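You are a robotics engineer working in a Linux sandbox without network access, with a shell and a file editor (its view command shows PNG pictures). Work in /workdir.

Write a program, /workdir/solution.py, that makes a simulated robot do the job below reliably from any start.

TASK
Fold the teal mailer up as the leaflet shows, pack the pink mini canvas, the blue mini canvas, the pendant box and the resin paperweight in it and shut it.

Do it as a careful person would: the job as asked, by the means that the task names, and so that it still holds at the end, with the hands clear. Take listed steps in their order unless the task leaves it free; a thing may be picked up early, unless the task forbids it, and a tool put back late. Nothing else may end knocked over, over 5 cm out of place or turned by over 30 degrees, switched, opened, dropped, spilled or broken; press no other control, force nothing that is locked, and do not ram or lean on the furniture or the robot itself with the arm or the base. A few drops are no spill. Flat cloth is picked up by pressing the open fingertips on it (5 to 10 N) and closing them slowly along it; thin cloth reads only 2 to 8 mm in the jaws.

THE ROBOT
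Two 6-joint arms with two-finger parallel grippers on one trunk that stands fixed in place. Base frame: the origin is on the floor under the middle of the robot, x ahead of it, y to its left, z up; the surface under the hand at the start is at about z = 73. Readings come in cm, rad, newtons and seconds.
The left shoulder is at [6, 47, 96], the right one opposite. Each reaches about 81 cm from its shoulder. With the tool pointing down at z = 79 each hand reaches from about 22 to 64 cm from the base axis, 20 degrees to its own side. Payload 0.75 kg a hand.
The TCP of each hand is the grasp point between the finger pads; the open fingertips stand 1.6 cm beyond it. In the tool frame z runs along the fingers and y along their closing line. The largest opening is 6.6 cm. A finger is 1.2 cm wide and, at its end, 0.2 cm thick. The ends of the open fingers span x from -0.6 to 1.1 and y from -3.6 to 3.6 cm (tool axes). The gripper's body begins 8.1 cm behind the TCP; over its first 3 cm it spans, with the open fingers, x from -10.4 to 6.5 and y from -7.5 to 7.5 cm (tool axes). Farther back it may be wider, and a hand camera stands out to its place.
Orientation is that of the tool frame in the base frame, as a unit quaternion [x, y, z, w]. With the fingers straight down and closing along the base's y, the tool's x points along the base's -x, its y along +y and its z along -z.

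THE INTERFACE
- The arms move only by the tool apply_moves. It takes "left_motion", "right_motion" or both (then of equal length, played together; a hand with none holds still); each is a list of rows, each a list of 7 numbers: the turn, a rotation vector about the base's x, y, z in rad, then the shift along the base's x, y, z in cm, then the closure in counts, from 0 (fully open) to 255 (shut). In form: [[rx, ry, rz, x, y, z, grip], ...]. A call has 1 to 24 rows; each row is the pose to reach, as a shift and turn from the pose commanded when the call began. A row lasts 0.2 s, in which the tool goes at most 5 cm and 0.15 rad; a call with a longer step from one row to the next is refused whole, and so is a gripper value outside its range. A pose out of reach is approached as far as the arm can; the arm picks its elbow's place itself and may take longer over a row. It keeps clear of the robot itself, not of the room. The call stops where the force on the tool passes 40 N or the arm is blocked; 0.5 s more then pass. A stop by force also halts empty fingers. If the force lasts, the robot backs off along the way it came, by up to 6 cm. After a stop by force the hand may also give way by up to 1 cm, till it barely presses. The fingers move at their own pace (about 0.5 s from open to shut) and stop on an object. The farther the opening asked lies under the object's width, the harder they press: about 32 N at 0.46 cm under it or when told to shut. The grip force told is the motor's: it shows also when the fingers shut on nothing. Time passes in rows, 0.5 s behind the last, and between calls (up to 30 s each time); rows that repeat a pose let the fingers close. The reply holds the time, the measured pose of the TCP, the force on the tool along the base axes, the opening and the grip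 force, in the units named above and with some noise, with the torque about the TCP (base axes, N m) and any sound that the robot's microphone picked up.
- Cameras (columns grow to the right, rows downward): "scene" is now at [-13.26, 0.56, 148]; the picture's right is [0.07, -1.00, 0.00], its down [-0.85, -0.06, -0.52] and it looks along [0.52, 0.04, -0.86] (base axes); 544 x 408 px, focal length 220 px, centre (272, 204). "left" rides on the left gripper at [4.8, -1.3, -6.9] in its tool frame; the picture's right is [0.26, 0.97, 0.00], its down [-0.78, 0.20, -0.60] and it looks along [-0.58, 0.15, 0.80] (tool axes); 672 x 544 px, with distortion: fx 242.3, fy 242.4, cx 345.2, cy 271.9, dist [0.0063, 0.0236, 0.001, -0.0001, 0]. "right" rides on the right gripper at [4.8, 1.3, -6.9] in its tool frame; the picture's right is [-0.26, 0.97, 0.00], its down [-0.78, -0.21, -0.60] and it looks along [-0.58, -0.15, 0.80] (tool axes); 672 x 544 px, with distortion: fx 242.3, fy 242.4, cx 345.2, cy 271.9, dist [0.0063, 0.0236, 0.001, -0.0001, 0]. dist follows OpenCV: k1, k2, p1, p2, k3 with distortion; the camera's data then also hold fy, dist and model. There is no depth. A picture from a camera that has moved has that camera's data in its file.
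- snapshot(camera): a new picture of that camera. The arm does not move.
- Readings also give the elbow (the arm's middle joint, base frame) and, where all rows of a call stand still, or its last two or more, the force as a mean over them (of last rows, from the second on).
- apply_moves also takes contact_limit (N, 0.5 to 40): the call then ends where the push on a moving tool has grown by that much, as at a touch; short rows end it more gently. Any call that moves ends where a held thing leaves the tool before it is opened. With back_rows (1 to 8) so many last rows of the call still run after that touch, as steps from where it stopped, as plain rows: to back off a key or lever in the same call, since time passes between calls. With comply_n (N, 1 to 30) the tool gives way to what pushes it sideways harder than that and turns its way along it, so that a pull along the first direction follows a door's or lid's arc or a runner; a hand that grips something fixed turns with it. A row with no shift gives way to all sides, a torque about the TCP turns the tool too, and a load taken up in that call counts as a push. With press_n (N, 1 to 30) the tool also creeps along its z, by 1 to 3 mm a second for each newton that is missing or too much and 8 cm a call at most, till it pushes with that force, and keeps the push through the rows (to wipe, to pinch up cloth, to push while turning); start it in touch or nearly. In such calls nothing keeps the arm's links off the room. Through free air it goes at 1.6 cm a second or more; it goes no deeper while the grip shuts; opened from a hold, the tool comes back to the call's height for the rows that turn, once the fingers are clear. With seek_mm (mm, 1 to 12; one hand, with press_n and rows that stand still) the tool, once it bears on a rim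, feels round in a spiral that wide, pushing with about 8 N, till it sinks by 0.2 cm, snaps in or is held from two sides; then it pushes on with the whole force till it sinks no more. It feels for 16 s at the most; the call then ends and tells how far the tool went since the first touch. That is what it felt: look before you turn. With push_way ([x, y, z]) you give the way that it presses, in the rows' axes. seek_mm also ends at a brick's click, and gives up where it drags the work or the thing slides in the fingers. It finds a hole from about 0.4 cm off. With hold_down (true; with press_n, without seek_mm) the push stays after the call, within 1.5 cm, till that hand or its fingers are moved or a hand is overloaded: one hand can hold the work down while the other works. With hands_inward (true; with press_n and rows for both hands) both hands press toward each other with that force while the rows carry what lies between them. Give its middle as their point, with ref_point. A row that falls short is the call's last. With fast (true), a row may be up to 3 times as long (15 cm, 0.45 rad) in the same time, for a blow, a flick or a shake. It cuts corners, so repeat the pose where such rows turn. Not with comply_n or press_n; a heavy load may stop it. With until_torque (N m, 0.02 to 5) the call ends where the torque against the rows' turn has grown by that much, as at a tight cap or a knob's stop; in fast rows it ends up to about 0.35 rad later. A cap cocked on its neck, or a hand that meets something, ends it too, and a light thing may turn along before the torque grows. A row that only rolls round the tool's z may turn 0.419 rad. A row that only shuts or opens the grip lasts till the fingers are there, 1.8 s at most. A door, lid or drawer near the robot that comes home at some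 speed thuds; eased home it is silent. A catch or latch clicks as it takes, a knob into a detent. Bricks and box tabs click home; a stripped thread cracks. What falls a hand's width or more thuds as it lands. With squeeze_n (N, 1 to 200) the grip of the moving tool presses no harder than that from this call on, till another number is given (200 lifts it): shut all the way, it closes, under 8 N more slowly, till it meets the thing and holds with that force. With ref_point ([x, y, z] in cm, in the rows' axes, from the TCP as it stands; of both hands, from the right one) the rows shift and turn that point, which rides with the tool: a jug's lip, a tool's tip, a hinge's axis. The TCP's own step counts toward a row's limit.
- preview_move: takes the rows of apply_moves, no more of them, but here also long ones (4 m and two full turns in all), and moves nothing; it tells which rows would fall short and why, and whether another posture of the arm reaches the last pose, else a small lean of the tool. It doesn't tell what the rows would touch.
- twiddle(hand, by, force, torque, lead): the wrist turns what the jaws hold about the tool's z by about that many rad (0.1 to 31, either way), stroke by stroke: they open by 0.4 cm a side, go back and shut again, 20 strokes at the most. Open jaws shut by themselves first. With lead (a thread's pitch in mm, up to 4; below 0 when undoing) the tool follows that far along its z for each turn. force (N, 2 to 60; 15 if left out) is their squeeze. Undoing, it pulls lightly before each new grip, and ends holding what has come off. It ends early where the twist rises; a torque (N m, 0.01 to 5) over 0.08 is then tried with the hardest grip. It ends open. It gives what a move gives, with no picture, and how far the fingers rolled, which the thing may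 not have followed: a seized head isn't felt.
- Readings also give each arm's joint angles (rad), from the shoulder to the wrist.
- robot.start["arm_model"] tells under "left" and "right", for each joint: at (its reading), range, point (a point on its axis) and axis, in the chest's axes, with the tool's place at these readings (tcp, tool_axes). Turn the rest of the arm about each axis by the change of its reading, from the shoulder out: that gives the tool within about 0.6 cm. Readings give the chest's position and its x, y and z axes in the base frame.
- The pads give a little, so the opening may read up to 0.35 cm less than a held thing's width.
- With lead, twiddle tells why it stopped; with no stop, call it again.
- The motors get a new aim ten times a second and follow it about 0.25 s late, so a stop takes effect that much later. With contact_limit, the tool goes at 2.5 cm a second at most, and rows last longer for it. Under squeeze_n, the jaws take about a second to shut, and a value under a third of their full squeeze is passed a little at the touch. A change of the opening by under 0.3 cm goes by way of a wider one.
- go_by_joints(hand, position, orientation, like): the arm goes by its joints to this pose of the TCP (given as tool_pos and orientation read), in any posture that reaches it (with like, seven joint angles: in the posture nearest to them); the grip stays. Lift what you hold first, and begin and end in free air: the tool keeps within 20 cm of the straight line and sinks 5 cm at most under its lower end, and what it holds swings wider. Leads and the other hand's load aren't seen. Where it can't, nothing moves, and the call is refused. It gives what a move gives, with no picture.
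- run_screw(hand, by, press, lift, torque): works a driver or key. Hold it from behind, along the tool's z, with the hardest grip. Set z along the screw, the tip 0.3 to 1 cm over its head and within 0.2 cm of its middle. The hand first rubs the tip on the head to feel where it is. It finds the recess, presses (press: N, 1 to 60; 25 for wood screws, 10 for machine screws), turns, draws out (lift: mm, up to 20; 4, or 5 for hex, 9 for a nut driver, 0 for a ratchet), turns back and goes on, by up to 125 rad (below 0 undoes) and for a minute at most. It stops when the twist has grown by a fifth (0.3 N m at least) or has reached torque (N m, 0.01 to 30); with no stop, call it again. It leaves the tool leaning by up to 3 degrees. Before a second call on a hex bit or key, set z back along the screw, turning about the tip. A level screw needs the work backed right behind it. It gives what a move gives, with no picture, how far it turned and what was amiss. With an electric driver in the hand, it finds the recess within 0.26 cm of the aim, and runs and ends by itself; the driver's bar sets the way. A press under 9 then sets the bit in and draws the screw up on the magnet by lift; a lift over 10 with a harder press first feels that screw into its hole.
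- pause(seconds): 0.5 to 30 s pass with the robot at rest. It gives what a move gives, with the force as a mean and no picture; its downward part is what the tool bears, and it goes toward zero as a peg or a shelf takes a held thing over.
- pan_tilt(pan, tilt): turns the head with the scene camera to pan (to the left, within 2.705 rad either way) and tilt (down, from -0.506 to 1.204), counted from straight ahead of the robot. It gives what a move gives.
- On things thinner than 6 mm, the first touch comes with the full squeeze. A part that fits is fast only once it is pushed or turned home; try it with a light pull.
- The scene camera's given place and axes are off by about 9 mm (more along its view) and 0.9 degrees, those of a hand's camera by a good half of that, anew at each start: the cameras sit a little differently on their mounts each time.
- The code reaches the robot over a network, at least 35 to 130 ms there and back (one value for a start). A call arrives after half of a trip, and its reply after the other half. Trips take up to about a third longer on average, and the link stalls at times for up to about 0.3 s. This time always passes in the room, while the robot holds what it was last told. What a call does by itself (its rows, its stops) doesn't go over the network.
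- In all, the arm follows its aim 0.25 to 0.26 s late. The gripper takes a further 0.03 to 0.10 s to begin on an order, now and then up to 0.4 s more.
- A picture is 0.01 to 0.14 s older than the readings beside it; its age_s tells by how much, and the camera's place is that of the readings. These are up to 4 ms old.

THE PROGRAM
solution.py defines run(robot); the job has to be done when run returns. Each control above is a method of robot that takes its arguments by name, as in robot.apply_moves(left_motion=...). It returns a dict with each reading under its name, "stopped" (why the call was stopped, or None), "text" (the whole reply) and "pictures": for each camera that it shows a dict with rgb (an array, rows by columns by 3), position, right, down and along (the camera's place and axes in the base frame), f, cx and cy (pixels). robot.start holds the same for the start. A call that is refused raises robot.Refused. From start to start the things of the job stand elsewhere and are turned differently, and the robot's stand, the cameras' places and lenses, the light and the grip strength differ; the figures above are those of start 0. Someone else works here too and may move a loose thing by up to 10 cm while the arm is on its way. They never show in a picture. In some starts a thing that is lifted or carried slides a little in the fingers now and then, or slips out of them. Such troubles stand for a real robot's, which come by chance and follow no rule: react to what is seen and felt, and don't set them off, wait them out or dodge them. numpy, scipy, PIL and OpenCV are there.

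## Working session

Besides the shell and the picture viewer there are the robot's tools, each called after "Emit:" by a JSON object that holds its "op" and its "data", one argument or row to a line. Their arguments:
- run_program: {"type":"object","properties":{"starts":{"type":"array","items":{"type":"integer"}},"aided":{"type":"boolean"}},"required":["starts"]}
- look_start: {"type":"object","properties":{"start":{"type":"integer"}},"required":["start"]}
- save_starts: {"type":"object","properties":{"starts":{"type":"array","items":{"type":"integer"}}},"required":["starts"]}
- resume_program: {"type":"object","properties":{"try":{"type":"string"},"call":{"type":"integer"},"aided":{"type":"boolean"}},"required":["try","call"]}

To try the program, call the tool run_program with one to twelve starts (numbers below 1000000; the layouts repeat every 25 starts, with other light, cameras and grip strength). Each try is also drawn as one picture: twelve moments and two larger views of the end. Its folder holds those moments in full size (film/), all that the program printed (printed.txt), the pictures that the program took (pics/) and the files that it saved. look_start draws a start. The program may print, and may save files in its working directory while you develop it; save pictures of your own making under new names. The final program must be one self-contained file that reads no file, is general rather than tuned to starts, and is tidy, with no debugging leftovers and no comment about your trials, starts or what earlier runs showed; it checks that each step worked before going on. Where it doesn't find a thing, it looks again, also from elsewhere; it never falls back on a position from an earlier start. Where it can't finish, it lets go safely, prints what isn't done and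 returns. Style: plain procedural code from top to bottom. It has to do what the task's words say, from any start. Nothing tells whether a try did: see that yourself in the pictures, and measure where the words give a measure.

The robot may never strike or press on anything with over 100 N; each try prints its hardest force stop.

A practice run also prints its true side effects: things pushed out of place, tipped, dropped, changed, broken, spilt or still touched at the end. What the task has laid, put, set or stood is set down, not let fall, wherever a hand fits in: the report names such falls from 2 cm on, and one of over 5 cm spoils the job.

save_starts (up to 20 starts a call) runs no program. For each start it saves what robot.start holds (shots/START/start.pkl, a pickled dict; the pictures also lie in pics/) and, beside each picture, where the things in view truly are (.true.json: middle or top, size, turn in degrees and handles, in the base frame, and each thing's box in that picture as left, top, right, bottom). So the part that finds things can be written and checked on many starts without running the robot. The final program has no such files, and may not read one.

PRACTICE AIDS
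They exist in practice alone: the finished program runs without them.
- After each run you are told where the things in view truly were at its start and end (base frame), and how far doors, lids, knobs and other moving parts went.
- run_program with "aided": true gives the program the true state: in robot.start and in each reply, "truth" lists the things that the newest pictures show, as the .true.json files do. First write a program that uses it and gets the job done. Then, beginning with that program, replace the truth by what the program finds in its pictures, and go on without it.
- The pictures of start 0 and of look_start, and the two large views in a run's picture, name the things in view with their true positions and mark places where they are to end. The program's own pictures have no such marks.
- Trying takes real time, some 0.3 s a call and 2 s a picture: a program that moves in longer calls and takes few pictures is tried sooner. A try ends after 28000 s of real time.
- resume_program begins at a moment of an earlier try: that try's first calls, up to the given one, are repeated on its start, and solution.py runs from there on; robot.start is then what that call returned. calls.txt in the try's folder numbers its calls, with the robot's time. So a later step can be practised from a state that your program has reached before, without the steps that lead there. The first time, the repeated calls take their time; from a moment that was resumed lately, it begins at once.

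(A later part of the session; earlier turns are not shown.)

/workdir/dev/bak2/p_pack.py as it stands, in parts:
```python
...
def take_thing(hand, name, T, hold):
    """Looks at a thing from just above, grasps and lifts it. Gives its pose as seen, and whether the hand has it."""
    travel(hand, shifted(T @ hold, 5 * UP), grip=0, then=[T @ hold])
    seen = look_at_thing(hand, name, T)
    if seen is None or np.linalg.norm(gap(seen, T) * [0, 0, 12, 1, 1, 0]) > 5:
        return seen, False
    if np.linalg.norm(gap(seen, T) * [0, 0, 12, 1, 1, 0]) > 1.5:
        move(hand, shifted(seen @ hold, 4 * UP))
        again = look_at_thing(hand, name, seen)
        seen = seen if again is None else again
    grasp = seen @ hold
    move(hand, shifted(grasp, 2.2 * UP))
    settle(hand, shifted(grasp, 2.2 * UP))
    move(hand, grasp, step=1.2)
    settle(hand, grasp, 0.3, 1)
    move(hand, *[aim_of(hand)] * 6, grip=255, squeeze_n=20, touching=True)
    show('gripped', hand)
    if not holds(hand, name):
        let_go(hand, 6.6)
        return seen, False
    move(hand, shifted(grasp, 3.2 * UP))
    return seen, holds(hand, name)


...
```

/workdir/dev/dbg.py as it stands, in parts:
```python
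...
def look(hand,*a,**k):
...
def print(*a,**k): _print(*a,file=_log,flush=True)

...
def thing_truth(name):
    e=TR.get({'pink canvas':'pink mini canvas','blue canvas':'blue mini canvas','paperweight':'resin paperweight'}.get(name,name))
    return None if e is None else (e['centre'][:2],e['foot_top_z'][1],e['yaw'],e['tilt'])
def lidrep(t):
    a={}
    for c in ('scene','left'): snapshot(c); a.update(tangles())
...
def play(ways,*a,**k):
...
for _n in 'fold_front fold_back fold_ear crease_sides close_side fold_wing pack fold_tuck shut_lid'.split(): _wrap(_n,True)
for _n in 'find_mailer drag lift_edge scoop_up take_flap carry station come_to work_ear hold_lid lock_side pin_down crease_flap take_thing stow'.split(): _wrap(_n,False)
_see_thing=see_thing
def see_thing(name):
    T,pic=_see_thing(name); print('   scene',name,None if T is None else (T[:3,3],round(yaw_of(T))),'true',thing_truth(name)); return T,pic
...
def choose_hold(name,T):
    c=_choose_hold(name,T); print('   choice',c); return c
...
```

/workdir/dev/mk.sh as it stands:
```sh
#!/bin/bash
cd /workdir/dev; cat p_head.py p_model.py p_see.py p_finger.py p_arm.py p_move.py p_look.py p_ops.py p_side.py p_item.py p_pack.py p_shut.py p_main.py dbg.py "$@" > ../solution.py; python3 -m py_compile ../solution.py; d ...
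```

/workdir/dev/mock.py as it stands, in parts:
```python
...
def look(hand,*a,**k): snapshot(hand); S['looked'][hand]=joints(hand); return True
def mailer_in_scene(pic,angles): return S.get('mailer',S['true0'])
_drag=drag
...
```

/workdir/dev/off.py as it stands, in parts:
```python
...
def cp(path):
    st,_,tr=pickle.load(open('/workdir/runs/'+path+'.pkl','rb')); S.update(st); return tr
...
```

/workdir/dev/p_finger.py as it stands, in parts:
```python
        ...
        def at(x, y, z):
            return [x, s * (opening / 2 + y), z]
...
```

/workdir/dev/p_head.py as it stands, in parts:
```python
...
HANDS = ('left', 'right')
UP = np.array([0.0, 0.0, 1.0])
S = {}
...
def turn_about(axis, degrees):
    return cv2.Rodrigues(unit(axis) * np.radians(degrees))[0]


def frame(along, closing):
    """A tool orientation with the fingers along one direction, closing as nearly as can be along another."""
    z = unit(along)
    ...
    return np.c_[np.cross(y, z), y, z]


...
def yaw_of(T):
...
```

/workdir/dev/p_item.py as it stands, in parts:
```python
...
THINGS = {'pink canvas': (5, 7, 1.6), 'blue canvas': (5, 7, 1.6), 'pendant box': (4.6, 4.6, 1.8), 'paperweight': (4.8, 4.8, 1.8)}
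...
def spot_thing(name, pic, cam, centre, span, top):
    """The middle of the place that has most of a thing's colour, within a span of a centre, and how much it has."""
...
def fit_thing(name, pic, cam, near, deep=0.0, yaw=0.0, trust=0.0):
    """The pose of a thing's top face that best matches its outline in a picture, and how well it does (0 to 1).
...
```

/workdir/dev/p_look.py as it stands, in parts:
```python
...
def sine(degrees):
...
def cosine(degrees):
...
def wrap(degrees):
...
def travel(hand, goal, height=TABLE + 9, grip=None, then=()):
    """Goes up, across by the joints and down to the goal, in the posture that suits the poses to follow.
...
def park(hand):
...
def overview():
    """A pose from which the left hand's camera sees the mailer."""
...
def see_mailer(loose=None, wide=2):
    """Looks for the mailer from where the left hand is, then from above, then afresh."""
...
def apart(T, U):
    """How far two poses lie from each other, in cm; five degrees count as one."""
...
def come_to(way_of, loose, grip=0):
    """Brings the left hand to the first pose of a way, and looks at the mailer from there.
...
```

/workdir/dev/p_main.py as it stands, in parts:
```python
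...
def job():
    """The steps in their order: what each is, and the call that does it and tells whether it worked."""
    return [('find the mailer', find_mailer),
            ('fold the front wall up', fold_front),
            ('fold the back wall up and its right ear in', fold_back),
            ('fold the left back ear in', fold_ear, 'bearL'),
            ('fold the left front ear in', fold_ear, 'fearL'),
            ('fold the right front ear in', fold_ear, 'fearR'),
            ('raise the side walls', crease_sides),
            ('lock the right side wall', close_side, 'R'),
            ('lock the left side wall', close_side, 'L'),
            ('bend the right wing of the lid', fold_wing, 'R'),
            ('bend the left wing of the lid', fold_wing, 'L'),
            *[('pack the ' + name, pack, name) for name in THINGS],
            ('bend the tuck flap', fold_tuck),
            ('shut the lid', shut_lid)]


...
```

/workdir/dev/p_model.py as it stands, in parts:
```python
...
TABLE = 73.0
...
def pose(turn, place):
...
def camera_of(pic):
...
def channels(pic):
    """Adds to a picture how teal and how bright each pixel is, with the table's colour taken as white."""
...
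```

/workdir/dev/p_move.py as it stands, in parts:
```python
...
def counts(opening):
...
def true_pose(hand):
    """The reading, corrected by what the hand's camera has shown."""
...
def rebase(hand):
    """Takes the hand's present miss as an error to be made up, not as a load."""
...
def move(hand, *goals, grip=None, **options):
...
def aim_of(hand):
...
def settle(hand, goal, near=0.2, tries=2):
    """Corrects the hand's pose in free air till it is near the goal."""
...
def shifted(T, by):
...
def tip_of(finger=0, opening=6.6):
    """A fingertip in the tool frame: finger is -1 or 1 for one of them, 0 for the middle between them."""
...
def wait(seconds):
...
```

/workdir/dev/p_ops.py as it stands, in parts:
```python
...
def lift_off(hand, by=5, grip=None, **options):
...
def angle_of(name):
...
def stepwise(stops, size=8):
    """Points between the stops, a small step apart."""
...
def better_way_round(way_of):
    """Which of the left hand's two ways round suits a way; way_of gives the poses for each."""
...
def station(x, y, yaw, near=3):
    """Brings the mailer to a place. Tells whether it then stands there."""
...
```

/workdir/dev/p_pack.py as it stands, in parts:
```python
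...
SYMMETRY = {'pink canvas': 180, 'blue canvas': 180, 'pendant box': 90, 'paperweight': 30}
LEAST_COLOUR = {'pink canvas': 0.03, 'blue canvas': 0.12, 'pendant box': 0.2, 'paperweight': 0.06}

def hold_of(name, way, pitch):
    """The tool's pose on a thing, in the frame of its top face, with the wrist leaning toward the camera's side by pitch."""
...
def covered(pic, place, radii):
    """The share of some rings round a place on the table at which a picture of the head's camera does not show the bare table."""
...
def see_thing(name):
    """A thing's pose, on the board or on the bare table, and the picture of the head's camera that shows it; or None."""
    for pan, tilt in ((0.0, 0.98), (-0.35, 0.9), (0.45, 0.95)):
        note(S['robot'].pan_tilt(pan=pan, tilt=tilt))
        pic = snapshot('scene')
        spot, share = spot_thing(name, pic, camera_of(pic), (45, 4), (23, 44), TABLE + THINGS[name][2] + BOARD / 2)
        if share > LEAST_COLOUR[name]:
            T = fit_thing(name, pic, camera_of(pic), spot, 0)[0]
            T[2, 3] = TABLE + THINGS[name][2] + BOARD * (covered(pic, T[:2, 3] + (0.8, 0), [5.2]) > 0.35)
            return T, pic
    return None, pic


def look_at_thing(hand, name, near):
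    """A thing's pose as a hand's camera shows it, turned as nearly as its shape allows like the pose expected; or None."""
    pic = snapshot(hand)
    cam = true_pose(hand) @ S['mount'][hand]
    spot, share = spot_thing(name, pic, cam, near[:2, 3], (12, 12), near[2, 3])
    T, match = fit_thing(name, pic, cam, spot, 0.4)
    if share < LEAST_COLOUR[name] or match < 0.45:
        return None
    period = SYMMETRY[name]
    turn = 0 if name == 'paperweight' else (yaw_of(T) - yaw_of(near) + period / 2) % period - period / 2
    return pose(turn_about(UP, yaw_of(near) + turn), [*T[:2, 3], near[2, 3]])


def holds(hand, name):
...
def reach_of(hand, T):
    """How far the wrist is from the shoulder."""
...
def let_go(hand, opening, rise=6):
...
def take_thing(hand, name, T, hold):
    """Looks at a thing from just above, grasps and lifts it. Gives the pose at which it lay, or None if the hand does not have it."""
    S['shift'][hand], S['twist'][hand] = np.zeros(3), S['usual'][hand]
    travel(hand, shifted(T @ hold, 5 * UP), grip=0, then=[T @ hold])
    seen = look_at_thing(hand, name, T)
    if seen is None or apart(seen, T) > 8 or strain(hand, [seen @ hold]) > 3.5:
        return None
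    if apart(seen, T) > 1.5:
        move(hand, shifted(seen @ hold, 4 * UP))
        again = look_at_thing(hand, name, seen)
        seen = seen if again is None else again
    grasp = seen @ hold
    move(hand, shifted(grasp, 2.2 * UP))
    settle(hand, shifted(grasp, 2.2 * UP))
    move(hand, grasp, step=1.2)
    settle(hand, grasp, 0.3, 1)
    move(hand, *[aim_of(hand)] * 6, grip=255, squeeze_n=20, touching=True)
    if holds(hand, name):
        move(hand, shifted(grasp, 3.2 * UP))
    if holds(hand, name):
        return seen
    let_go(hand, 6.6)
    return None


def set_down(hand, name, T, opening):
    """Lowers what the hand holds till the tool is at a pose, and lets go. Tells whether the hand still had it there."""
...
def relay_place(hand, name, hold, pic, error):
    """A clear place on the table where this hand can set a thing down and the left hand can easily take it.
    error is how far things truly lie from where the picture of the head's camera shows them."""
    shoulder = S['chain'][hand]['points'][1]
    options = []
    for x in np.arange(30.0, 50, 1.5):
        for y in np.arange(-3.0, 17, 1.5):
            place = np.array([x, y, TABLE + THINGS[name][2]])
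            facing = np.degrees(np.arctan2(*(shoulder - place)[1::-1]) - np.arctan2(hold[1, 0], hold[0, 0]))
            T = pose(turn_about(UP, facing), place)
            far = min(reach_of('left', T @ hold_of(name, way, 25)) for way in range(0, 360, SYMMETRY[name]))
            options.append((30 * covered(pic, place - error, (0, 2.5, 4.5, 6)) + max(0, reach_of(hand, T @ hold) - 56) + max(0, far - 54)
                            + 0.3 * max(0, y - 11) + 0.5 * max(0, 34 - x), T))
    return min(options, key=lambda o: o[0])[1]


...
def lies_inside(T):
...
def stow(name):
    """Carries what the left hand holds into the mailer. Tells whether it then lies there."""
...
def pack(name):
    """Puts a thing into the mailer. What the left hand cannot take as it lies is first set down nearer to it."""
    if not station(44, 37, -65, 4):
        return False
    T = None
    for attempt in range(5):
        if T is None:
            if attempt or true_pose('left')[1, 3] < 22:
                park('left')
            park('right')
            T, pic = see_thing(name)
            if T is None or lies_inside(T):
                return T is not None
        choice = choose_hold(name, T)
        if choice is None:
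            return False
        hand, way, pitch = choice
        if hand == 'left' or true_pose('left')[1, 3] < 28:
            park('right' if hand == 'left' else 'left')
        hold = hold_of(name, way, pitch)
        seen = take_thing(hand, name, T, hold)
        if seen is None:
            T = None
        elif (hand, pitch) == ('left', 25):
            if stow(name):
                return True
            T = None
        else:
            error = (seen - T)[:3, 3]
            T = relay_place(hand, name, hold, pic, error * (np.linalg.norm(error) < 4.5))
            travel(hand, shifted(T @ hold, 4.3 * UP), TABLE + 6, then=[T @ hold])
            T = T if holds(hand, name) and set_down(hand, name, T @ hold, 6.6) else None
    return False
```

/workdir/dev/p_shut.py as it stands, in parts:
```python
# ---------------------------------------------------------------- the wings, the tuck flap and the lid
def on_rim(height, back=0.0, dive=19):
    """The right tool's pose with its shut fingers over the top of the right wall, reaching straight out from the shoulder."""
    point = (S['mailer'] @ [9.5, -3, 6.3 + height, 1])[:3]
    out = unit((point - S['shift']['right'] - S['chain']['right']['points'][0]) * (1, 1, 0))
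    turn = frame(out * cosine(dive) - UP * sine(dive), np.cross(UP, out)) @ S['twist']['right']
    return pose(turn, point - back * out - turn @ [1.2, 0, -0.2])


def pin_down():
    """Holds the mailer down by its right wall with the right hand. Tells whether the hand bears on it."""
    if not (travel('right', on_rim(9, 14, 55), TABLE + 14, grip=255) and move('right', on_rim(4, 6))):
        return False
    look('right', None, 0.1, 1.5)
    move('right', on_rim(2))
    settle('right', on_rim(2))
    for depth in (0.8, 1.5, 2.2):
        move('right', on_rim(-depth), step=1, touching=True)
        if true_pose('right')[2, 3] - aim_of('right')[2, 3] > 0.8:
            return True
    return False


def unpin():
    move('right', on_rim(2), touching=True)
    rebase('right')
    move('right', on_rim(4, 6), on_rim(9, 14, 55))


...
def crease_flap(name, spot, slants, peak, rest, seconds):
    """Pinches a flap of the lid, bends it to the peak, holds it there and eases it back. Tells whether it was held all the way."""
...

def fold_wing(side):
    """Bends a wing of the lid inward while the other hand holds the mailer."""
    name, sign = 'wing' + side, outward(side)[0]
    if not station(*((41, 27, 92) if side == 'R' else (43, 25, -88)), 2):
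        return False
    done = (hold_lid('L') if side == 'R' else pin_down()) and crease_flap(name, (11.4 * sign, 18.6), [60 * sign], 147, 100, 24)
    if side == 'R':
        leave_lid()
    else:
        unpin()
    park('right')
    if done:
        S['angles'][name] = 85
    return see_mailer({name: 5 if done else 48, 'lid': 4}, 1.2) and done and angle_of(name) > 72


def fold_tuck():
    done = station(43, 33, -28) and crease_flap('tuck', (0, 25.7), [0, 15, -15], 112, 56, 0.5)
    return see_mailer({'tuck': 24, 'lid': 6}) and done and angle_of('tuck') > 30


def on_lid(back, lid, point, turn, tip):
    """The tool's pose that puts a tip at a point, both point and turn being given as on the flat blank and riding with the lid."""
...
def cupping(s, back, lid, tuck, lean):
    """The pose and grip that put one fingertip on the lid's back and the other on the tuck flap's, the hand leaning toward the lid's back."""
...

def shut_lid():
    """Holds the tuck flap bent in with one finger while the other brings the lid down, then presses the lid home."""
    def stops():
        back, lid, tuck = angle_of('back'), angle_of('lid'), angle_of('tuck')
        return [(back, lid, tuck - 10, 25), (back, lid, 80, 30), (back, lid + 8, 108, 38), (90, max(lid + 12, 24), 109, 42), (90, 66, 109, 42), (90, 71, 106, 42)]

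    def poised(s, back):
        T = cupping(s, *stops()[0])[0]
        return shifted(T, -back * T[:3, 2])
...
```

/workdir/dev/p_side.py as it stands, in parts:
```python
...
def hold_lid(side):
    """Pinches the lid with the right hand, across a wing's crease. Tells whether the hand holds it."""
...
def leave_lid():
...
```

```bash
cd /workdir/dev; python3 - <<'EOF'
s=open('p_shut.py').read()
old=s[s.index("    for depth in (0.8, 1.5, 2.2):"):s.index("def unpin():")]
s=s.replace(old,'''    move('right', on_rim(-3), step=1, touching=True)
    return true_pose('right')[2, 3] - aim_of('right')[2, 3] > 1.6


''')
old=s[s.index("def fold_wing(side):"):s.index("def fold_tuck():")]
s=s.replace(old,'''def fold_wing(side):
    """Bends a wing of the lid inward while the other hand holds the mailer."""
    name = 'wing' + side
    if not station(*((39, 27, 97) if side == 'R' else (43, 25, -88)), 2):
        return False
    yaw = yaw_of(S['mailer'])
    if side == 'R':
        done = hold_lid('L') and crease_flap(name, (11.4, 18.6), [56], 150, 100, 24)
        leave_lid()
    else:
        done = pin_down() and crease_flap(name, (-11.4, 18.6), [-60], 153, 100, 24)
        unpin()
    park('right')
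    travel('left', overview(), TABLE + 17)
    S['angles'][name] = 84 if done else 48
    if not (see_mailer({name: 48, 'lid': 4}) and done and angle_of(name) > 72 and abs(wrap(yaw_of(S['mailer']) - yaw)) < 20):
        return False
    S['angles'][name] = 85
    return True


''')
old=s[s.index("def shut_lid():"):]
s=s.replace(old,'''def lined_up(way_point):
    """Looks at the lid half way down and corrects the hand's pose. Tells whether the lid has come along."""
    for tries in range(3):
        S['angles'].update(back=91, lid=52, tuck=110)
        if not look('left', {'lid': 18, 'tuck': 24}):
            break
        if apart(true_pose('left'), way_point()[0]) < 0.45 or (tries and angle_of('lid') < 44):
            break
        rebase('left')
        play({'left': [way_point()]}, **GENTLY)
    return angle_of('lid') > 44


def lid_is_shut(s):
    S['angles'].update(back=90, lid=20, tuck=60)
    travel('left', at([0, -14, 16], frame([0, 1, -0.9], [s, 0, 0]), tip_of()), TABLE + 22)
    S['angles'].update(lid=90, tuck=90)
    if look('left', {'lid': 78}) and angle_of('lid') > 84:
        return True
    S['angles'].update(lid=min(angle_of('lid'), 55), tuck=50)
    see_mailer({'lid': 42, 'tuck': 24})
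    return angle_of('lid') > 84


def shut_lid():
    """Holds the tuck flap bent in with one finger while the other brings the lid down, then presses the lid home."""
    half_way, down = (90, 54, 113, 42), [(90, 66, 115, 42), (90, 72, 107, 42)]

    def stops():
        back, lid, tuck = angle_of('back'), angle_of('lid'), angle_of('tuck')
        return [(back, lid, tuck - 10, 25), (back, lid, 80, 30), (back, min(lid + 8, 54), 108, 38), (90, np.clip(lid + 12, 24, 54), 109, 42), half_way]

    def poised(back):
        T = cupping(s, *stops()[0])[0]
        return shifted(T, -back * T[:3, 2])

    def on_top(lid, lean, opening):
        turn = frame([0, -cosine(lean), sine(lean)], s * np.array([0, sine(lean), cosine(lean)]))
        return on_lid(90, lid, np.array([0, 19.1, -0.14]), turn, tip_of(-s, opening)), counts(opening)

    def follows(way):
        return play({'left': way}, **GENTLY) and apart(true_pose('left'), aim_of('left')) < 2

    if not station(43, 34, -26, 4):
        return False
    s = better_way_round(lambda s: [cupping(s, *stop)[0] for stop in stops() + down])
    if not come_to(lambda: [poised(5)] + [cupping(s, *stop)[0] for stop in stops() + down], {'tuck': 6, 'lid': 4}):
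        return False
    move('left', poised(1.5), grip=cupping(s, *stops()[0])[1])
    look('left', {'tuck': 4, 'lid': 3}, 0.8)
    settle('left', poised(0.3), 0.15)
    if (follows([cupping(s, *stop) for stop in stops()[:1] + stepwise(stops(), 5)]) and lined_up(lambda: cupping(s, *half_way))
            and follows([cupping(s, *stop) for stop in stepwise([half_way] + down, 5)])):
        if play({'left': [on_top(*stop) for stop in stepwise([(72, 42, 4.8), (75, 56, 4.8), (78, 70, 5.6), (81, 80, 6.6), (96, 88, 6.6)], 4)]}, **GENTLY):
            wait(15)
    lift_off('left', 8, grip=0)
    return lid_is_shut(s)


def close_mailer():
    """Shuts the lid. If it sticks early twice, the left wing is taken to ride on its wall and is bent anew."""
    return shut_lid() or shut_lid() or (angle_of('lid') < 28 and fold_wing('L') and shut_lid())
''')
s=s.replace("def on_rim(height","GENTLY = {'touching': True, 'step': 1.2, 'turn': 0.07}\n\n\ndef on_rim(height")
open('p_shut.py','w').write(s)
s=open('p_main.py').read()
s=s.replace("('shut the lid', shut_lid)","('shut the lid', close_mailer)")
open('p_main.py','w').write(s)

s=open('p_pack.py').read()
s=s.replace("'blue canvas': 0.12","'blue canvas': 0.09")
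s=s.replace("T = fit_thing(name, pic, camera_of(pic), spot, 0)[0]","T = fit_thing(name, pic, camera_of(pic), spot)[0]")
s=s.replace("T, match = fit_thing(name, pic, cam, spot, 0.4)","T, match = fit_thing(name, pic, cam, spot, 0.4, yaw_of(near), 0.2 * (SYMMETRY[name] == 180))")
s=s.replace("match < 0.45","match < 0.4")
s=s.replace('''grasps and lifts it. Gives the pose at which it lay, or None if the hand does not have it."""''','''grasps and lifts it. Gives the pose at which it was last seen, or None, and whether the hand has it."""''')
s=s.replace('''> 3.5:
        return None
    if apart(seen, T) > 1.5:''','''> 3.5:
        return seen, False
    if apart(seen, T) > 1.5:''')
s=s.replace('''        return seen
    let_go(hand, 6.6)
    return None
''','''        return seen, True
    let_go(hand, 6.6)
    return None, False
''')
s=s.replace("np.arange(30.0, 50, 1.5)","np.arange(30.0, 54, 1.5)").replace("(30 * covered(","(60 * covered(")
old=s[s.index("    T = None\n    for attempt in range(5):"):]
s=s.replace(old,'''    T = None
    for attempt in range(6):
        if T is None:
            if attempt or true_pose('left')[1, 3] < 22:
                park('left')
            park('right')
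            (T, pic), error = see_thing(name), None
            if T is None or lies_inside(T):
                return T is not None
        choice = choose_hold(name, T)
        if choice is None:
            return False
        hand, way, pitch = choice
        if hand == 'left' or true_pose('left')[1, 3] < 28:
            park('right' if hand == 'left' else 'left')
        hold = hold_of(name, way, pitch)
        seen, held = take_thing(hand, name, T, hold)
        if error is None and seen is not None:
            error = (seen - T)[:3, 3] * (np.linalg.norm((seen - T)[:3, 3]) < 4.5)
        if not held:
            T = seen
        elif (hand, pitch) == ('left', 25):
            if stow(name):
                return True
            T = None
        else:
            T = relay_place(hand, name, hold, pic, error)
            travel(hand, shifted(T @ hold, 4.3 * UP), TABLE + 6, then=[T @ hold])
            T = T if holds(hand, name) and set_down(hand, name, T @ hold, 6.6) else None
    return False
''')
open('p_pack.py','w').write(s)
s=open('mock.py').read()
s=s.replace("def mailer_in_scene(pic,angles):","def mailer_in_scene(pic,angles,yaws):")
open('mock.py','w').write(s)
s=open('dbg.py').read()
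s=s.replace("crease_flap take_thing stow'","crease_flap take_thing stow lined_up lid_is_shut'")
open('dbg.py','w').write(s)
EOF
(python3 mock.py 0 2 4 >/tmp/a 2>&1 & python3 mock.py 6 11 14 >/tmp/b 2>&1; wait); cat /tmp/a /tmp/b
```

```text
Not done: pack the pink canvas, pack the blue canvas, pack the pendant box, pack the paperweight, bend the tuck flap, shut the lid
0 t 1167 calls 820 pics 101 swings 2 bad []
Not done: pack the pendant box, pack the paperweight, bend the tuck flap, shut the lid
2 t 1289 calls 892 pics 113 swings 3 bad [('right', np.float64(2.1), ['move', 'settle', 'set_down', 'pack']), ('right', np.float64(0.9), ['move', 'set_down', 'pack', '<genexpr>'])]
The mailer is folded, packed and shut.
4 t 1023 calls 600 pics 112 swings 4 bad []
The mailer is folded, packed and shut.
6 t 1045 calls 619 pics 111 swings 3 bad []
The mailer is folded, packed and shut.
11 t 1050 calls 620 pics 111 swings 2 bad []
The mailer is folded, packed and shut.
14 t 925 calls 538 pics 104 swings 2 bad []
```

View /workdir/shots/14/pics/000_scene.png

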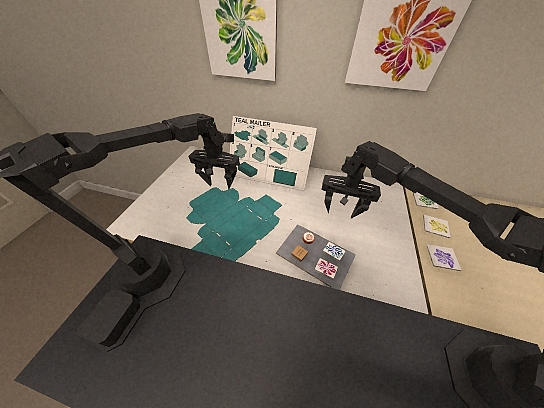

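```bash
cd /workdir/dev; python3 - <<'EOF'
s=open('p_pack.py').read()
old=s[s.index("            options.append((60 * covered("):s.index("    return min(options")]
s=s.replace(old,'''            stretch = np.interp([reach_of(hand, T @ hold) - 1, far], (54, 58, 78), (0, 3, 100)).sum()
            options.append((60 * covered(pic, place - error, (0, 2.5, 4.5, 6)) + stretch + 0.3 * max(0, y - 11) + 0.5 * max(0, 34 - x), T))
''')
open('p_pack.py','w').write(s)
EOF
cat > t_relay.py <<'EOF'
exec(open('/workdir/dev/off.py').read())
import json,glob,sys
from PIL import Image
def load(p):
    d=json.load(open(p[:-4]+'.json')); d['rgb']=np.array(Image.open(p).convert('RGB')); return d
cp('085_start5/cp_pack_pinkcanvas0')
for h in HANDS: S['twist'][h]=np.eye(3); S['shift'][h]=np.zeros(3)
for d in sorted(glob.glob('/workdir/shots/*'),key=lambda d:int(d.split('/')[-1]))[int(sys.argv[1]):25:2]:
    tr=json.load(open(d+'/pics/000_scene.true.json')); tr=tr if isinstance(tr,list) else tr['things']; tr={e['name']:e for e in tr}
    pic=load(d+'/pics/000_scene.png'); channels(pic); name='blue canvas'; e=tr['blue mini canvas']
    B=[v for k,v in tr.items() if 'board' in k][0]
    spot,share=spot_thing(name,pic,camera_of(pic),(45,4),(23,44),75.15); T=fit_thing(name,pic,camera_of(pic),spot)[0]
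    m=cv2.dilate(pic['is_teal'].astype(np.uint8),np.ones((7,7)))>0; pic['white'][m]=1
    err=np.r_[np.array(e['centre'][:2])-T[:2,3],0]; T[:3,3]=[*e['centre'][:2],75.7]
    c=choose_hold(name,T)
    if c is None: print(d,'no hold'); continue
    hold=hold_of(name,c[1],c[2]); P=relay_place(c[0],name,hold,pic,err)
    L=turn_about(UP,-B['yaw'])@(P[:3,3]-B['centre']); half=np.array(B['size'][:2])/2
    print(d.split('/')[-1],c,'err',err[:2],'board',B['centre'][:2],B['yaw'],B['size'][:2],'place',P[:2,3],'gap',np.linalg.norm(np.maximum(np.abs(L[:2])-half,0)).round(1),'reach',reach_of(c[0],P@hold).round(1),'next',choose_hold(name,P))
EOF
(python3 t_relay.py 0 >/tmp/a 2>&1 & python3 t_relay.py 1 >/tmp/b 2>&1; wait); cat /tmp/a /tmp/b
```

```text
0 ('right', 180, 25) err [-1.83  1.57] board [43.5, -24.8] 134.0 [17.0, 26.0] place [34.5 -1.5] gap 14.5 reach 45.0 next ('left', 0, 25)
2 ('right', 180, 25) err [0.17 1.6 ] board [41.8, -26.5] -48.0 [17.0, 26.0] place [34.5 -1.5] gap 15.0 reach 45.0 next ('left', 0, 25)
4 ('left', 180, 25) err [-0.33  0.19] board [33.3, -17.4] -165.0 [17.0, 26.0] place [34.5  3. ] gap 6.4 reach 43.7 next ('left', 180, 25)
6 ('right', 180, 25) err [ 0.42 -0.5 ] board [40.8, -24.5] 122.0 [17.0, 26.0] place [34.5 -1.5] gap 14.3 reach 45.0 next ('left', 0, 25)
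Traceback (most recent call last):
  File "/workdir/dev/t_relay.py", line 11, in <module>
    B=[v for k,v in tr.items() if 'board' in k][0]
      ~~~~~~~~~~~~~~~~~~~~~~~~~~~~~~~~~~~~~~~~~^^^
IndexError: list index out of range
1 ('right', 180, 25) err [-2.58  0.83] board [52.7, -20.3] 75.0 [17.0, 26.0] place [34.5 -1.5] gap 10.7 reach 45.0 next ('left', 0, 25)
3 ('right', 180, 25) err [-0.12  0.19] board [52.6, -9.5] -37.0 [17.0, 26.0] place [34.5 -1.5] gap 10.8 reach 45.0 next ('left', 0, 25)
5 ('right', 180, 25) err [-3.82  1.85] board [50.2, -14.5] 93.0 [17.0, 26.0] place [34.5  0. ] gap 7.1 reach 46.2 next ('left', 0, 25)
Traceback (most recent call last):
  File "/workdir/dev/t_relay.py", line 11, in <module>
    B=[v for k,v in tr.items() if 'board' in k][0]
      ~~~~~~~~~~~~~~~~~~~~~~~~~~~~~~~~~~~~~~~~~^^^
IndexError: list index out of range
```

```bash
cd /workdir/dev; sed -i "s/B=\[v for k,v in tr.items() if 'board' in k\]\[0\]/B=[v for f in glob.glob(d+'\/pics\/*.true.json') for v in (lambda j:j if isinstance(j,list) else j['things'])(json.load(open(f))) if 'board' in v['name']]\n    if not B: continue\n    B=B[0]/" t_relay.py; (python3 t_relay.py 8 >/tmp/a 2>&1 & python3 t_relay.py 7 >/tmp/b 2>&1; wait); cat /tmp/a /tmp/b
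```

```text
14 ('right', 180, 25) err [-2.5   0.56] board [33.8, -2.6] -19.0 [17.0, 26.0] place [34.5 13.5] gap 2.5 reach 58.1 next ('left', 0, 25)
16 ('right', 180, 25) err [0.39 0.15] board [50.4, -2.0] -95.0 [17.0, 26.0] place [33.  10.5] gap 5.9 reach 54.8 next ('left', 0, 25)
18 ('right', 0, 25) err [ 0.77 -2.16] board [43.6, -17.7] 25.0 [17.0, 26.0] place [34.5 -1.5] gap 5.5 reach 45.0 next ('left', 180, 25)
24 ('right', 180, 25) err [1.04 0.27] board [46.8, -22.3] -42.0 [17.0, 26.0] place [34.5 -1.5] gap 14.6 reach 45.0 next ('left', 0, 25)
9 ('right', 180, 25) err [-0.2  -1.11] board [45.7, -10.7] -47.0 [17.0, 26.0] place [34.5  0. ] gap 7.0 reach 46.2 next ('left', 0, 25)
11 ('right', 0, 25) err [-0.96  0.28] board [41.0, -25.7] 165.0 [17.0, 26.0] place [34.5 -1.5] gap 9.6 reach 45.0 next ('left', 180, 25)
13 ('right', 180, 25) err [-4.42  1.86] board [55.6, -23.3] 55.0 [17.0, 26.0] place [34.5 -1.5] gap 16.8 reach 45.0 next ('left', 0, 25)
15 ('right', 0, 25) err [-1.93 -1.74] board [39.5, -7.9] 34.0 [17.0, 26.0] place [31.5 10.5] gap 6.7 reach 54.2 next ('left', 180, 25)
17 ('right', 0, 25) err [-1.26 -1.61] board [50.4, -21.7] -166.0 [17.0, 26.0] place [34.5 -1.5] gap 10.6 reach 45.0 next ('left', 180, 25)
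21 ('right', 0, 25) err [-1.21  0.14] board [36.8, -16.2] -101.0 [17.0, 26.0] place [34.5  0. ] gap 7.0 reach 46.2 next ('left', 180, 25)
```

```bash
cd /workdir/dev; python3 - <<'EOF'
s=open('p_pack.py').read()
old=s[s.index("    for x in np.arange(30.0, 54, 1.5):"):s.index("    return min(options")]
s=s.replace(old,'''    for x in np.arange(30.0, 54, 1.5):
        for y in np.arange(-6.0, 19, 1.5):
            place = np.array([x, y, TABLE + THINGS[name][2]])
            facing = np.degrees(np.arctan2(*(shoulder - place)[1::-1]) - np.arctan2(hold[1, 0], hold[0, 0]))
            crowded = 60 * covered(pic, place - error, (0, 2.5, 4.5, 6)) + 0.3 * max(0, y - 11) + 0.5 * max(0, 34 - x)
            for turn in (0, -40, 40):
                T = pose(turn_about(UP, facing + turn), place)
                far = min(reach_of('left', T @ hold_of(name, way, 25)) for way in range(0, 360, SYMMETRY[name]))
                options.append((crowded + abs(turn) / 80 + np.interp([reach_of(hand, T @ hold) - 1, far], (54, 58, 78), (0, 3, 100)).sum(), T))
''')
open('p_pack.py','w').write(s)
EOF
(time python3 t_relay.py 12 >/tmp/a 2>&1 & python3 t_relay.py 15 >/tmp/b 2>&1; wait); cat /tmp/a /tmp/b
```

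```text
14 ('right', 180, 25) err [-2.5   0.56] board [33.8, -2.6] -19.0 [17.0, 26.0] place [48.  -1.5] gap 4.6 reach 55.5 next ('left', 0, 25)
16 ('right', 180, 25) err [0.39 0.15] board [50.4, -2.0] -95.0 [17.0, 26.0] place [33.  10.5] gap 5.9 reach 54.8 next ('left', 0, 25)
18 ('right', 0, 25) err [ 0.77 -2.16] board [43.6, -17.7] 25.0 [17.0, 26.0] place [34.5 -1.5] gap 5.5 reach 45.0 next ('left', 180, 25)
24 ('right', 180, 25) err [1.04 0.27] board [46.8, -22.3] -42.0 [17.0, 26.0] place [34.5 -1.5] gap 14.6 reach 45.0 next ('left', 0, 25)
15 ('right', 0, 25) err [-1.93 -1.74] board [39.5, -7.9] 34.0 [17.0, 26.0] place [31.5 10.5] gap 6.7 reach 54.2 next ('left', 180, 25)
17 ('right', 0, 25) err [-1.26 -1.61] board [50.4, -21.7] -166.0 [17.0, 26.0] place [34.5 -1.5] gap 10.6 reach 45.0 next ('left', 180, 25)
21 ('right', 0, 25) err [-1.21  0.14] board [36.8, -16.2] -101.0 [17.0, 26.0] place [34.5  0. ] gap 7.0 reach 46.2 next ('left', 180, 25)
real	0m2.459s
user	0m2.251s
sys	0m0.204s
```

```bash
cd /workdir/dev; python3 mock.py 14 4 2>&1 | tail -4; ./mk.sh
```

```text
The mailer is folded, packed and shut.
14 t 925 calls 538 pics 104 swings 2 bad []
The mailer is folded, packed and shut.
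4 t 1023 calls 600 pics 112 swings 4 bad []
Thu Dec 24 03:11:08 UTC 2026
```

Emit:
{"op": "run_program", "data": {
  "starts": [25,27,29,31,36,40,41,42,43,44,47,48],
  "aided": true
}}

```text
start 25: the program ran to its end; ended at 1382 s after 756 calls; force stops 5, the hardest at 49 N; side effects: mailer flap is still touched; picture: runs/087_start25/film.png
truly, at the start (base frame, cm): teal mailer middle [42.9, 16.5, 73.1], turned 51.0 degrees; pink mini canvas middle [50.5, -23.4, 74.9], turned 138.0 degrees; teal mailer inside top [42.6, 16.7, 73.3], turned 51.0 degrees; blue mini canvas middle [44.5, -17.9, 74.9], turned 131.0 degrees; pendant box middle [42.7, -31.1, 75.0], turned 128.0 degrees; resin paperweight middle [36.6, -25.6, 75.0], turned 134.0 degrees; order board middle [43.5, -24.8, 73.5], turned 134.0 degrees; teal mailer left outer wall middle [34.9, 6.6, 73.1], turned to -0.0 degrees (shut 90.0, open 0.0); teal mailer left wall top middle [32.8, 4.1, 73.1], turned to 0.0 degrees (shut 90.0, open 0.0); teal mailer left back ear middle [28.5, 12.6, 73.1], turned to 0.0 degrees (shut 90.0, open 0.0); teal mailer left inner wall middle [30.8, 1.6, 73.1], turned to 0.0 degrees (shut 90.0, open 0.0); teal mailer left front ear middle [42.0, 1.6, 73.1], turned to -0.0 degrees (shut 90.0, open 0.0); teal mailer back wall middle [36.1, 22.0, 73.1], turned to -0.0 degrees (shut 90.0, open 0.0); teal mailer left lid wing middle [22.4, 19.2, 73.1], turned to 0.0 degrees (shut 90.0, open 0.0); teal mailer front wall middle [49.7, 10.9, 73.1], turned to 0.0 degrees (shut 90.0, open 0.0); teal mailer lid middle [29.4, 27.5, 73.1], turned to -0.0 degrees (shut 90.0, open 0.0)
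truly, at the end (base frame, cm): teal mailer middle [74.5, 67.1, 73.1], turned -64.0 degrees; pink mini canvas middle [72.9, 70.4, 74.1], turned -63.0 degrees; teal mailer inside top [74.9, 67.3, 73.3], turned -64.0 degrees; blue mini canvas middle [75.5, 63.5, 74.1], turned -63.0 degrees; pendant box middle [72.5, 70.0, 75.8], turned -153.0 degrees; resin paperweight middle [75.6, 63.7, 75.8], turned -109.0 degrees; teal mailer front wall middle [69.2, 64.5, 76.0], turned to 89.6 degrees (shut 90.0, open 0.0); teal mailer tuck flap middle [72.5, 66.1, 88.6], turned to 70.9 degrees (shut 90.0, open 0.0); teal mailer left front ear middle [67.3, 74.2, 75.9], turned to 89.5 degrees (shut 90.0, open 0.0); teal mailer left wall top middle [70.3, 75.7, 79.0], turned to 81.0 degrees (shut 90.0, open 0.0); teal mailer left inner wall middle [70.5, 75.3, 76.2], turned to 98.2 degrees (shut 90.0, open 0.0); teal mailer left lid wing middle [71.6, 75.5, 83.1], turned to 86.3 degrees (shut 90.0, open 0.0); teal mailer lid middle [77.2, 68.5, 84.0], turned to 27.3 degrees (shut 90.0, open 0.0); teal mailer left outer wall middle [70.2, 75.9, 76.1], turned to 89.6 degrees (shut 90.0, open 0.0); teal mailer right wall top middle [78.7, 58.6, 79.0], turned to 81.7 degrees (shut 90.0, open 0.0); teal mailer right lid wing middle [79.4, 59.7, 83.1], turned to 86.2 degrees (shut 90.0, open 0.0)
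truly, parts that move: teal mailer left outer wall turns from 90 (shut) to 0 (open) degrees: -0 at the start, -0 to 91.1 on the way, 89.6 at the end; teal mailer left wall top turns from 90 (shut) to 0 (open) degrees: 0 at the start, -0.1 to 95.1 on the way, 81 at the end; teal mailer left back ear turns from 90 (shut) to 0 (open) degrees: 0 at the start, -4 to 128.7 on the way, 89.5 at the end; teal mailer left inner wall turns from 90 (shut) to 0 (open) degrees: 0 at the start, -0.7 to 110.9 on the way, 98.2 at the end; teal mailer left front ear turns from 90 (shut) to 0 (open) degrees: -0 at the start, -9 to 133.8 on the way, 89.5 at the end; teal mailer back wall turns from 90 (shut) to 0 (open) degrees: -0 at the start, -0.1 to 138 on the way, 91.2 at the end; teal mailer left lid wing turns from 90 (shut) to 0 (open) degrees: 0 at the start, -1.8 to 144.5 on the way, 86.3 at the end; teal mailer front wall turns from 90 (shut) to 0 (open) degrees: 0 at the start, 0 to 140.6 on the way, 89.6 at the end

start 27: the program ran to its end; ended at 1468 s after 767 calls; force stops 9, the hardest at 42 N; side effects: mailer lid is still touched; picture: runs/087_start27/film.png
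truly, at the start (base frame, cm): teal mailer middle [39.8, 1.3, 73.1], turned 47.0 degrees; pink mini canvas middle [34.6, -27.5, 74.9], turned -44.0 degrees; teal mailer inside top [39.5, 1.5, 73.3], turned 47.0 degrees; blue mini canvas middle [40.5, -33.2, 74.9], turned -51.0 degrees; pendant box middle [42.8, -20.1, 75.0], turned -54.0 degrees; resin paperweight middle [48.7, -25.9, 75.0], turned -48.0 degrees; teal mailer back wall middle [33.4, 7.3, 73.1], turned to -0.0 degrees (shut 90.0, open 0.0); teal mailer left back ear middle [25.2, -1.6, 73.1], turned to 0.0 degrees (shut 90.0, open 0.0); teal mailer lid middle [27.1, 13.2, 73.1], turned to -0.0 degrees (shut 90.0, open 0.0); teal mailer right back ear middle [41.8, 16.0, 73.1], turned to 0.0 degrees (shut 90.0, open 0.0); teal mailer left outer wall middle [31.0, -8.0, 73.1], turned to -0.0 degrees (shut 90.0, open 0.0); teal mailer front wall middle [46.2, -4.8, 73.1], turned to 0.0 degrees (shut 90.0, open 0.0); teal mailer right outer wall middle [48.5, 10.5, 73.1], turned to -0.0 degrees (shut 90.0, open 0.0); teal mailer left lid wing middle [19.6, 5.4, 73.1], turned to 0.0 degrees (shut 90.0, open 0.0); teal mailer left wall top middle [28.8, -10.4, 73.1], turned to 0.0 degrees (shut 90.0, open 0.0); teal mailer right lid wing middle [34.4, 21.2, 73.1], turned to 0.0 degrees (shut 90.0, open 0.0)
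truly, at the end (base frame, cm): teal mailer tuck flap middle [54.6, 45.8, 81.2], turned to 34.6 degrees (shut 90.0, open 0.0); teal mailer lid middle [62.5, 45.9, 80.5], turned to 73.3 degrees (shut 90.0, open 0.0); teal mailer front wall middle [56.4, 45.9, 76.0], turned to 91.3 degrees (shut 90.0, open 0.0); teal mailer left lid wing middle [61.7, 54.7, 78.5], turned to 88.5 degrees (shut 90.0, open 0.0); teal mailer left wall top middle [62.1, 55.5, 79.0], turned to 81.1 degrees (shut 90.0, open 0.0); teal mailer left inner wall middle [62.1, 55.1, 76.2], turned to 98.1 degrees (shut 90.0, open 0.0); teal mailer left outer wall middle [62.1, 55.8, 76.1], turned to 89.6 degrees (shut 90.0, open 0.0); teal mailer right lid wing middle [61.9, 37.2, 78.5], turned to 88.5 degrees (shut 90.0, open 0.0); teal mailer back wall middle [68.1, 46.0, 76.1], turned to 91.2 degrees (shut 90.0, open 0.0); teal mailer right outer wall middle [62.4, 36.1, 76.1], turned to 89.5 degrees (shut 90.0, open 0.0); mailer leaflet middle [78.2, 28.2, 86.3], turned -89.0 degrees; purple poured coaster middle [46.5, -55.5, 73.4], turned -86.0 degrees; order board middle [41.8, -26.5, 73.5], turned -48.0 degrees
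truly, parts that move: teal mailer back wall turns from 90 (shut) to 0 (open) degrees: -0 at the start, -0.7 to 143 on the way, 91.2 at the end; teal mailer left back ear turns from 90 (shut) to 0 (open) degrees: 0 at the start, -1.2 to 139.8 on the way, 89.5 at the end; teal mailer lid turns from 90 (shut) to 0 (open) degrees: -0 at the start, -6.7 to 88.9 on the way, 73.3 at the end; teal mailer right back ear turns from 90 (shut) to 0 (open) degrees: 0 at the start, -16 to 138.7 on the way, 89.5 at the end; teal mailer left outer wall turns from 90 (shut) to 0 (open) degrees: -0 at the start, -0 to 90.4 on the way, 89.6 at the end; teal mailer front wall turns from 90 (shut) to 0 (open) degrees: 0 at the start, 0 to 141.6 on the way, 91.3 at the end; teal mailer right outer wall turns from 90 (shut) to 0 (open) degrees: -0 at the start, -0 to 90.5 on the way, 89.5 at the end; teal mailer left lid wing turns from 90 (shut) to 0 (open) degrees: 0 at the start, -2.7 to 144.5 on the way, 88.5 at the end

start 29: the program ran to its end; ended at 1104 s after 549 calls; force stops 4, the hardest at 40 N; side effects: none; picture: runs/087_start29/film.png
truly, at the start (base frame, cm): teal mailer middle [34.7, 27.6, 73.1], turned -129.0 degrees; pink mini canvas middle [35.6, -10.5, 74.9], turned -161.0 degrees; teal mailer inside top [35.0, 27.3, 73.3], turned -129.0 degrees; blue mini canvas middle [27.8, -13.1, 74.9], turned -168.0 degrees; pendant box middle [38.5, -21.1, 75.0], turned -171.0 degrees; resin paperweight middle [30.7, -23.8, 75.0], turned -165.0 degrees; order board middle [33.3, -17.4, 73.5], turned -165.0 degrees; teal mailer right back ear middle [33.8, 12.7, 73.1], turned to 0.0 degrees (shut 90.0, open 0.0); teal mailer right outer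 wall middle [26.7, 17.7, 73.1], turned to -0.0 degrees (shut 90.0, open 0.0); teal mailer right wall top middle [24.7, 15.2, 73.1], turned to 0.0 degrees (shut 90.0, open 0.0); teal mailer right inner wall middle [22.7, 12.7, 73.1], turned to 0.0 degrees (shut 90.0, open 0.0); teal mailer right lid wing middle [41.6, 8.1, 73.1], turned to 0.0 degrees (shut 90.0, open 0.0); teal mailer back wall middle [41.6, 22.0, 73.1], turned to -0.0 degrees (shut 90.0, open 0.0); teal mailer right front ear middle [20.4, 23.6, 73.1], turned to -0.0 degrees (shut 90.0, open 0.0); teal mailer lid middle [48.3, 16.6, 73.1], turned to -0.0 degrees (shut 90.0, open 0.0); teal mailer front wall middle [27.9, 33.1, 73.1], turned to 0.0 degrees (shut 90.0, open 0.0)
truly, at the end (base frame, cm): teal mailer middle [43.2, 25.2, 73.1], turned -78.0 degrees; pink mini canvas middle [35.6, -10.5, 74.9], turned -161.0 degrees; teal mailer inside top [43.6, 25.3, 73.3], turned -78.0 degrees; blue mini canvas middle [27.8, -13.1, 74.9], turned -168.0 degrees; pendant box middle [38.5, -21.1, 75.0], turned -171.0 degrees; resin paperweight middle [30.7, -23.8, 75.0], turned -165.0 degrees; teal mailer tuck flap middle [52.3, 27.1, 92.7], turned to -1.3 degrees (shut 90.0, open 0.0); teal mailer lid middle [50.6, 26.8, 84.6], turned to -5.0 degrees (shut 90.0, open 0.0); teal mailer left lid wing middle [46.8, 35.0, 85.1], turned to 85.8 degrees (shut 90.0, open 0.0); teal mailer right lid wing middle [50.4, 17.7, 85.1], turned to 85.9 degrees (shut 90.0, open 0.0); teal mailer left wall top middle [41.2, 34.6, 79.0], turned to 80.6 degrees (shut 90.0, open 0.0); teal mailer right wall top middle [45.1, 15.9, 79.0], turned to 81.8 degrees (shut 90.0, open 0.0); teal mailer front wall middle [37.2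, 24.0, 76.0], turned to 85.6 degrees (shut 90.0, open 0.0); teal mailer left front ear middle [37.8, 33.8, 76.1], turned to 89.5 degrees (shut 90.0, open 0.0); teal mailer left inner wall middle [41.3, 34.2, 76.2], turned to 98.6 degrees (shut 90.0, open 0.0); teal mailer left outer wall middle [41.2, 34.9, 76.1], turned to 89.5 degrees (shut 90.0, open 0.0)
truly, parts that move: teal mailer right back ear turns from 90 (shut) to 0 (open) degrees: 0 at the start, -16 to 132.1 on the way, 89.5 at the end; teal mailer right outer wall turns from 90 (shut) to 0 (open) degrees: -0 at the start, -0.4 to 90.5 on the way, 89.5 at the end; teal mailer right wall top turns from 90 (shut) to 0 (open) degrees: 0 at the start, -0.1 to 81.8 on the way, 81.8 at the end; teal mailer right inner wall turns from 90 (shut) to 0 (open) degrees: 0 at the start, 0 to 110.6 on the way, 97.4 at the end; teal mailer right lid wing turns from 90 (shut) to 0 (open) degrees: 0 at the start, -0.8 to 144.2 on the way, 85.9 at the end; teal mailer back wall turns from 90 (shut) to 0 (open) degrees: -0 at the start, -0.2 to 137.3 on the way, 83.9 at the end; teal mailer right front ear turns from 90 (shut) to 0 (open) degrees: -0 at the start, -12.4 to 124.4 on the way, 89.5 at the end; teal mailer lid turns from 90 (shut) to 0 (open) degrees: -0 at the start, -17.3 to 5.5 on the way, -5 at the end

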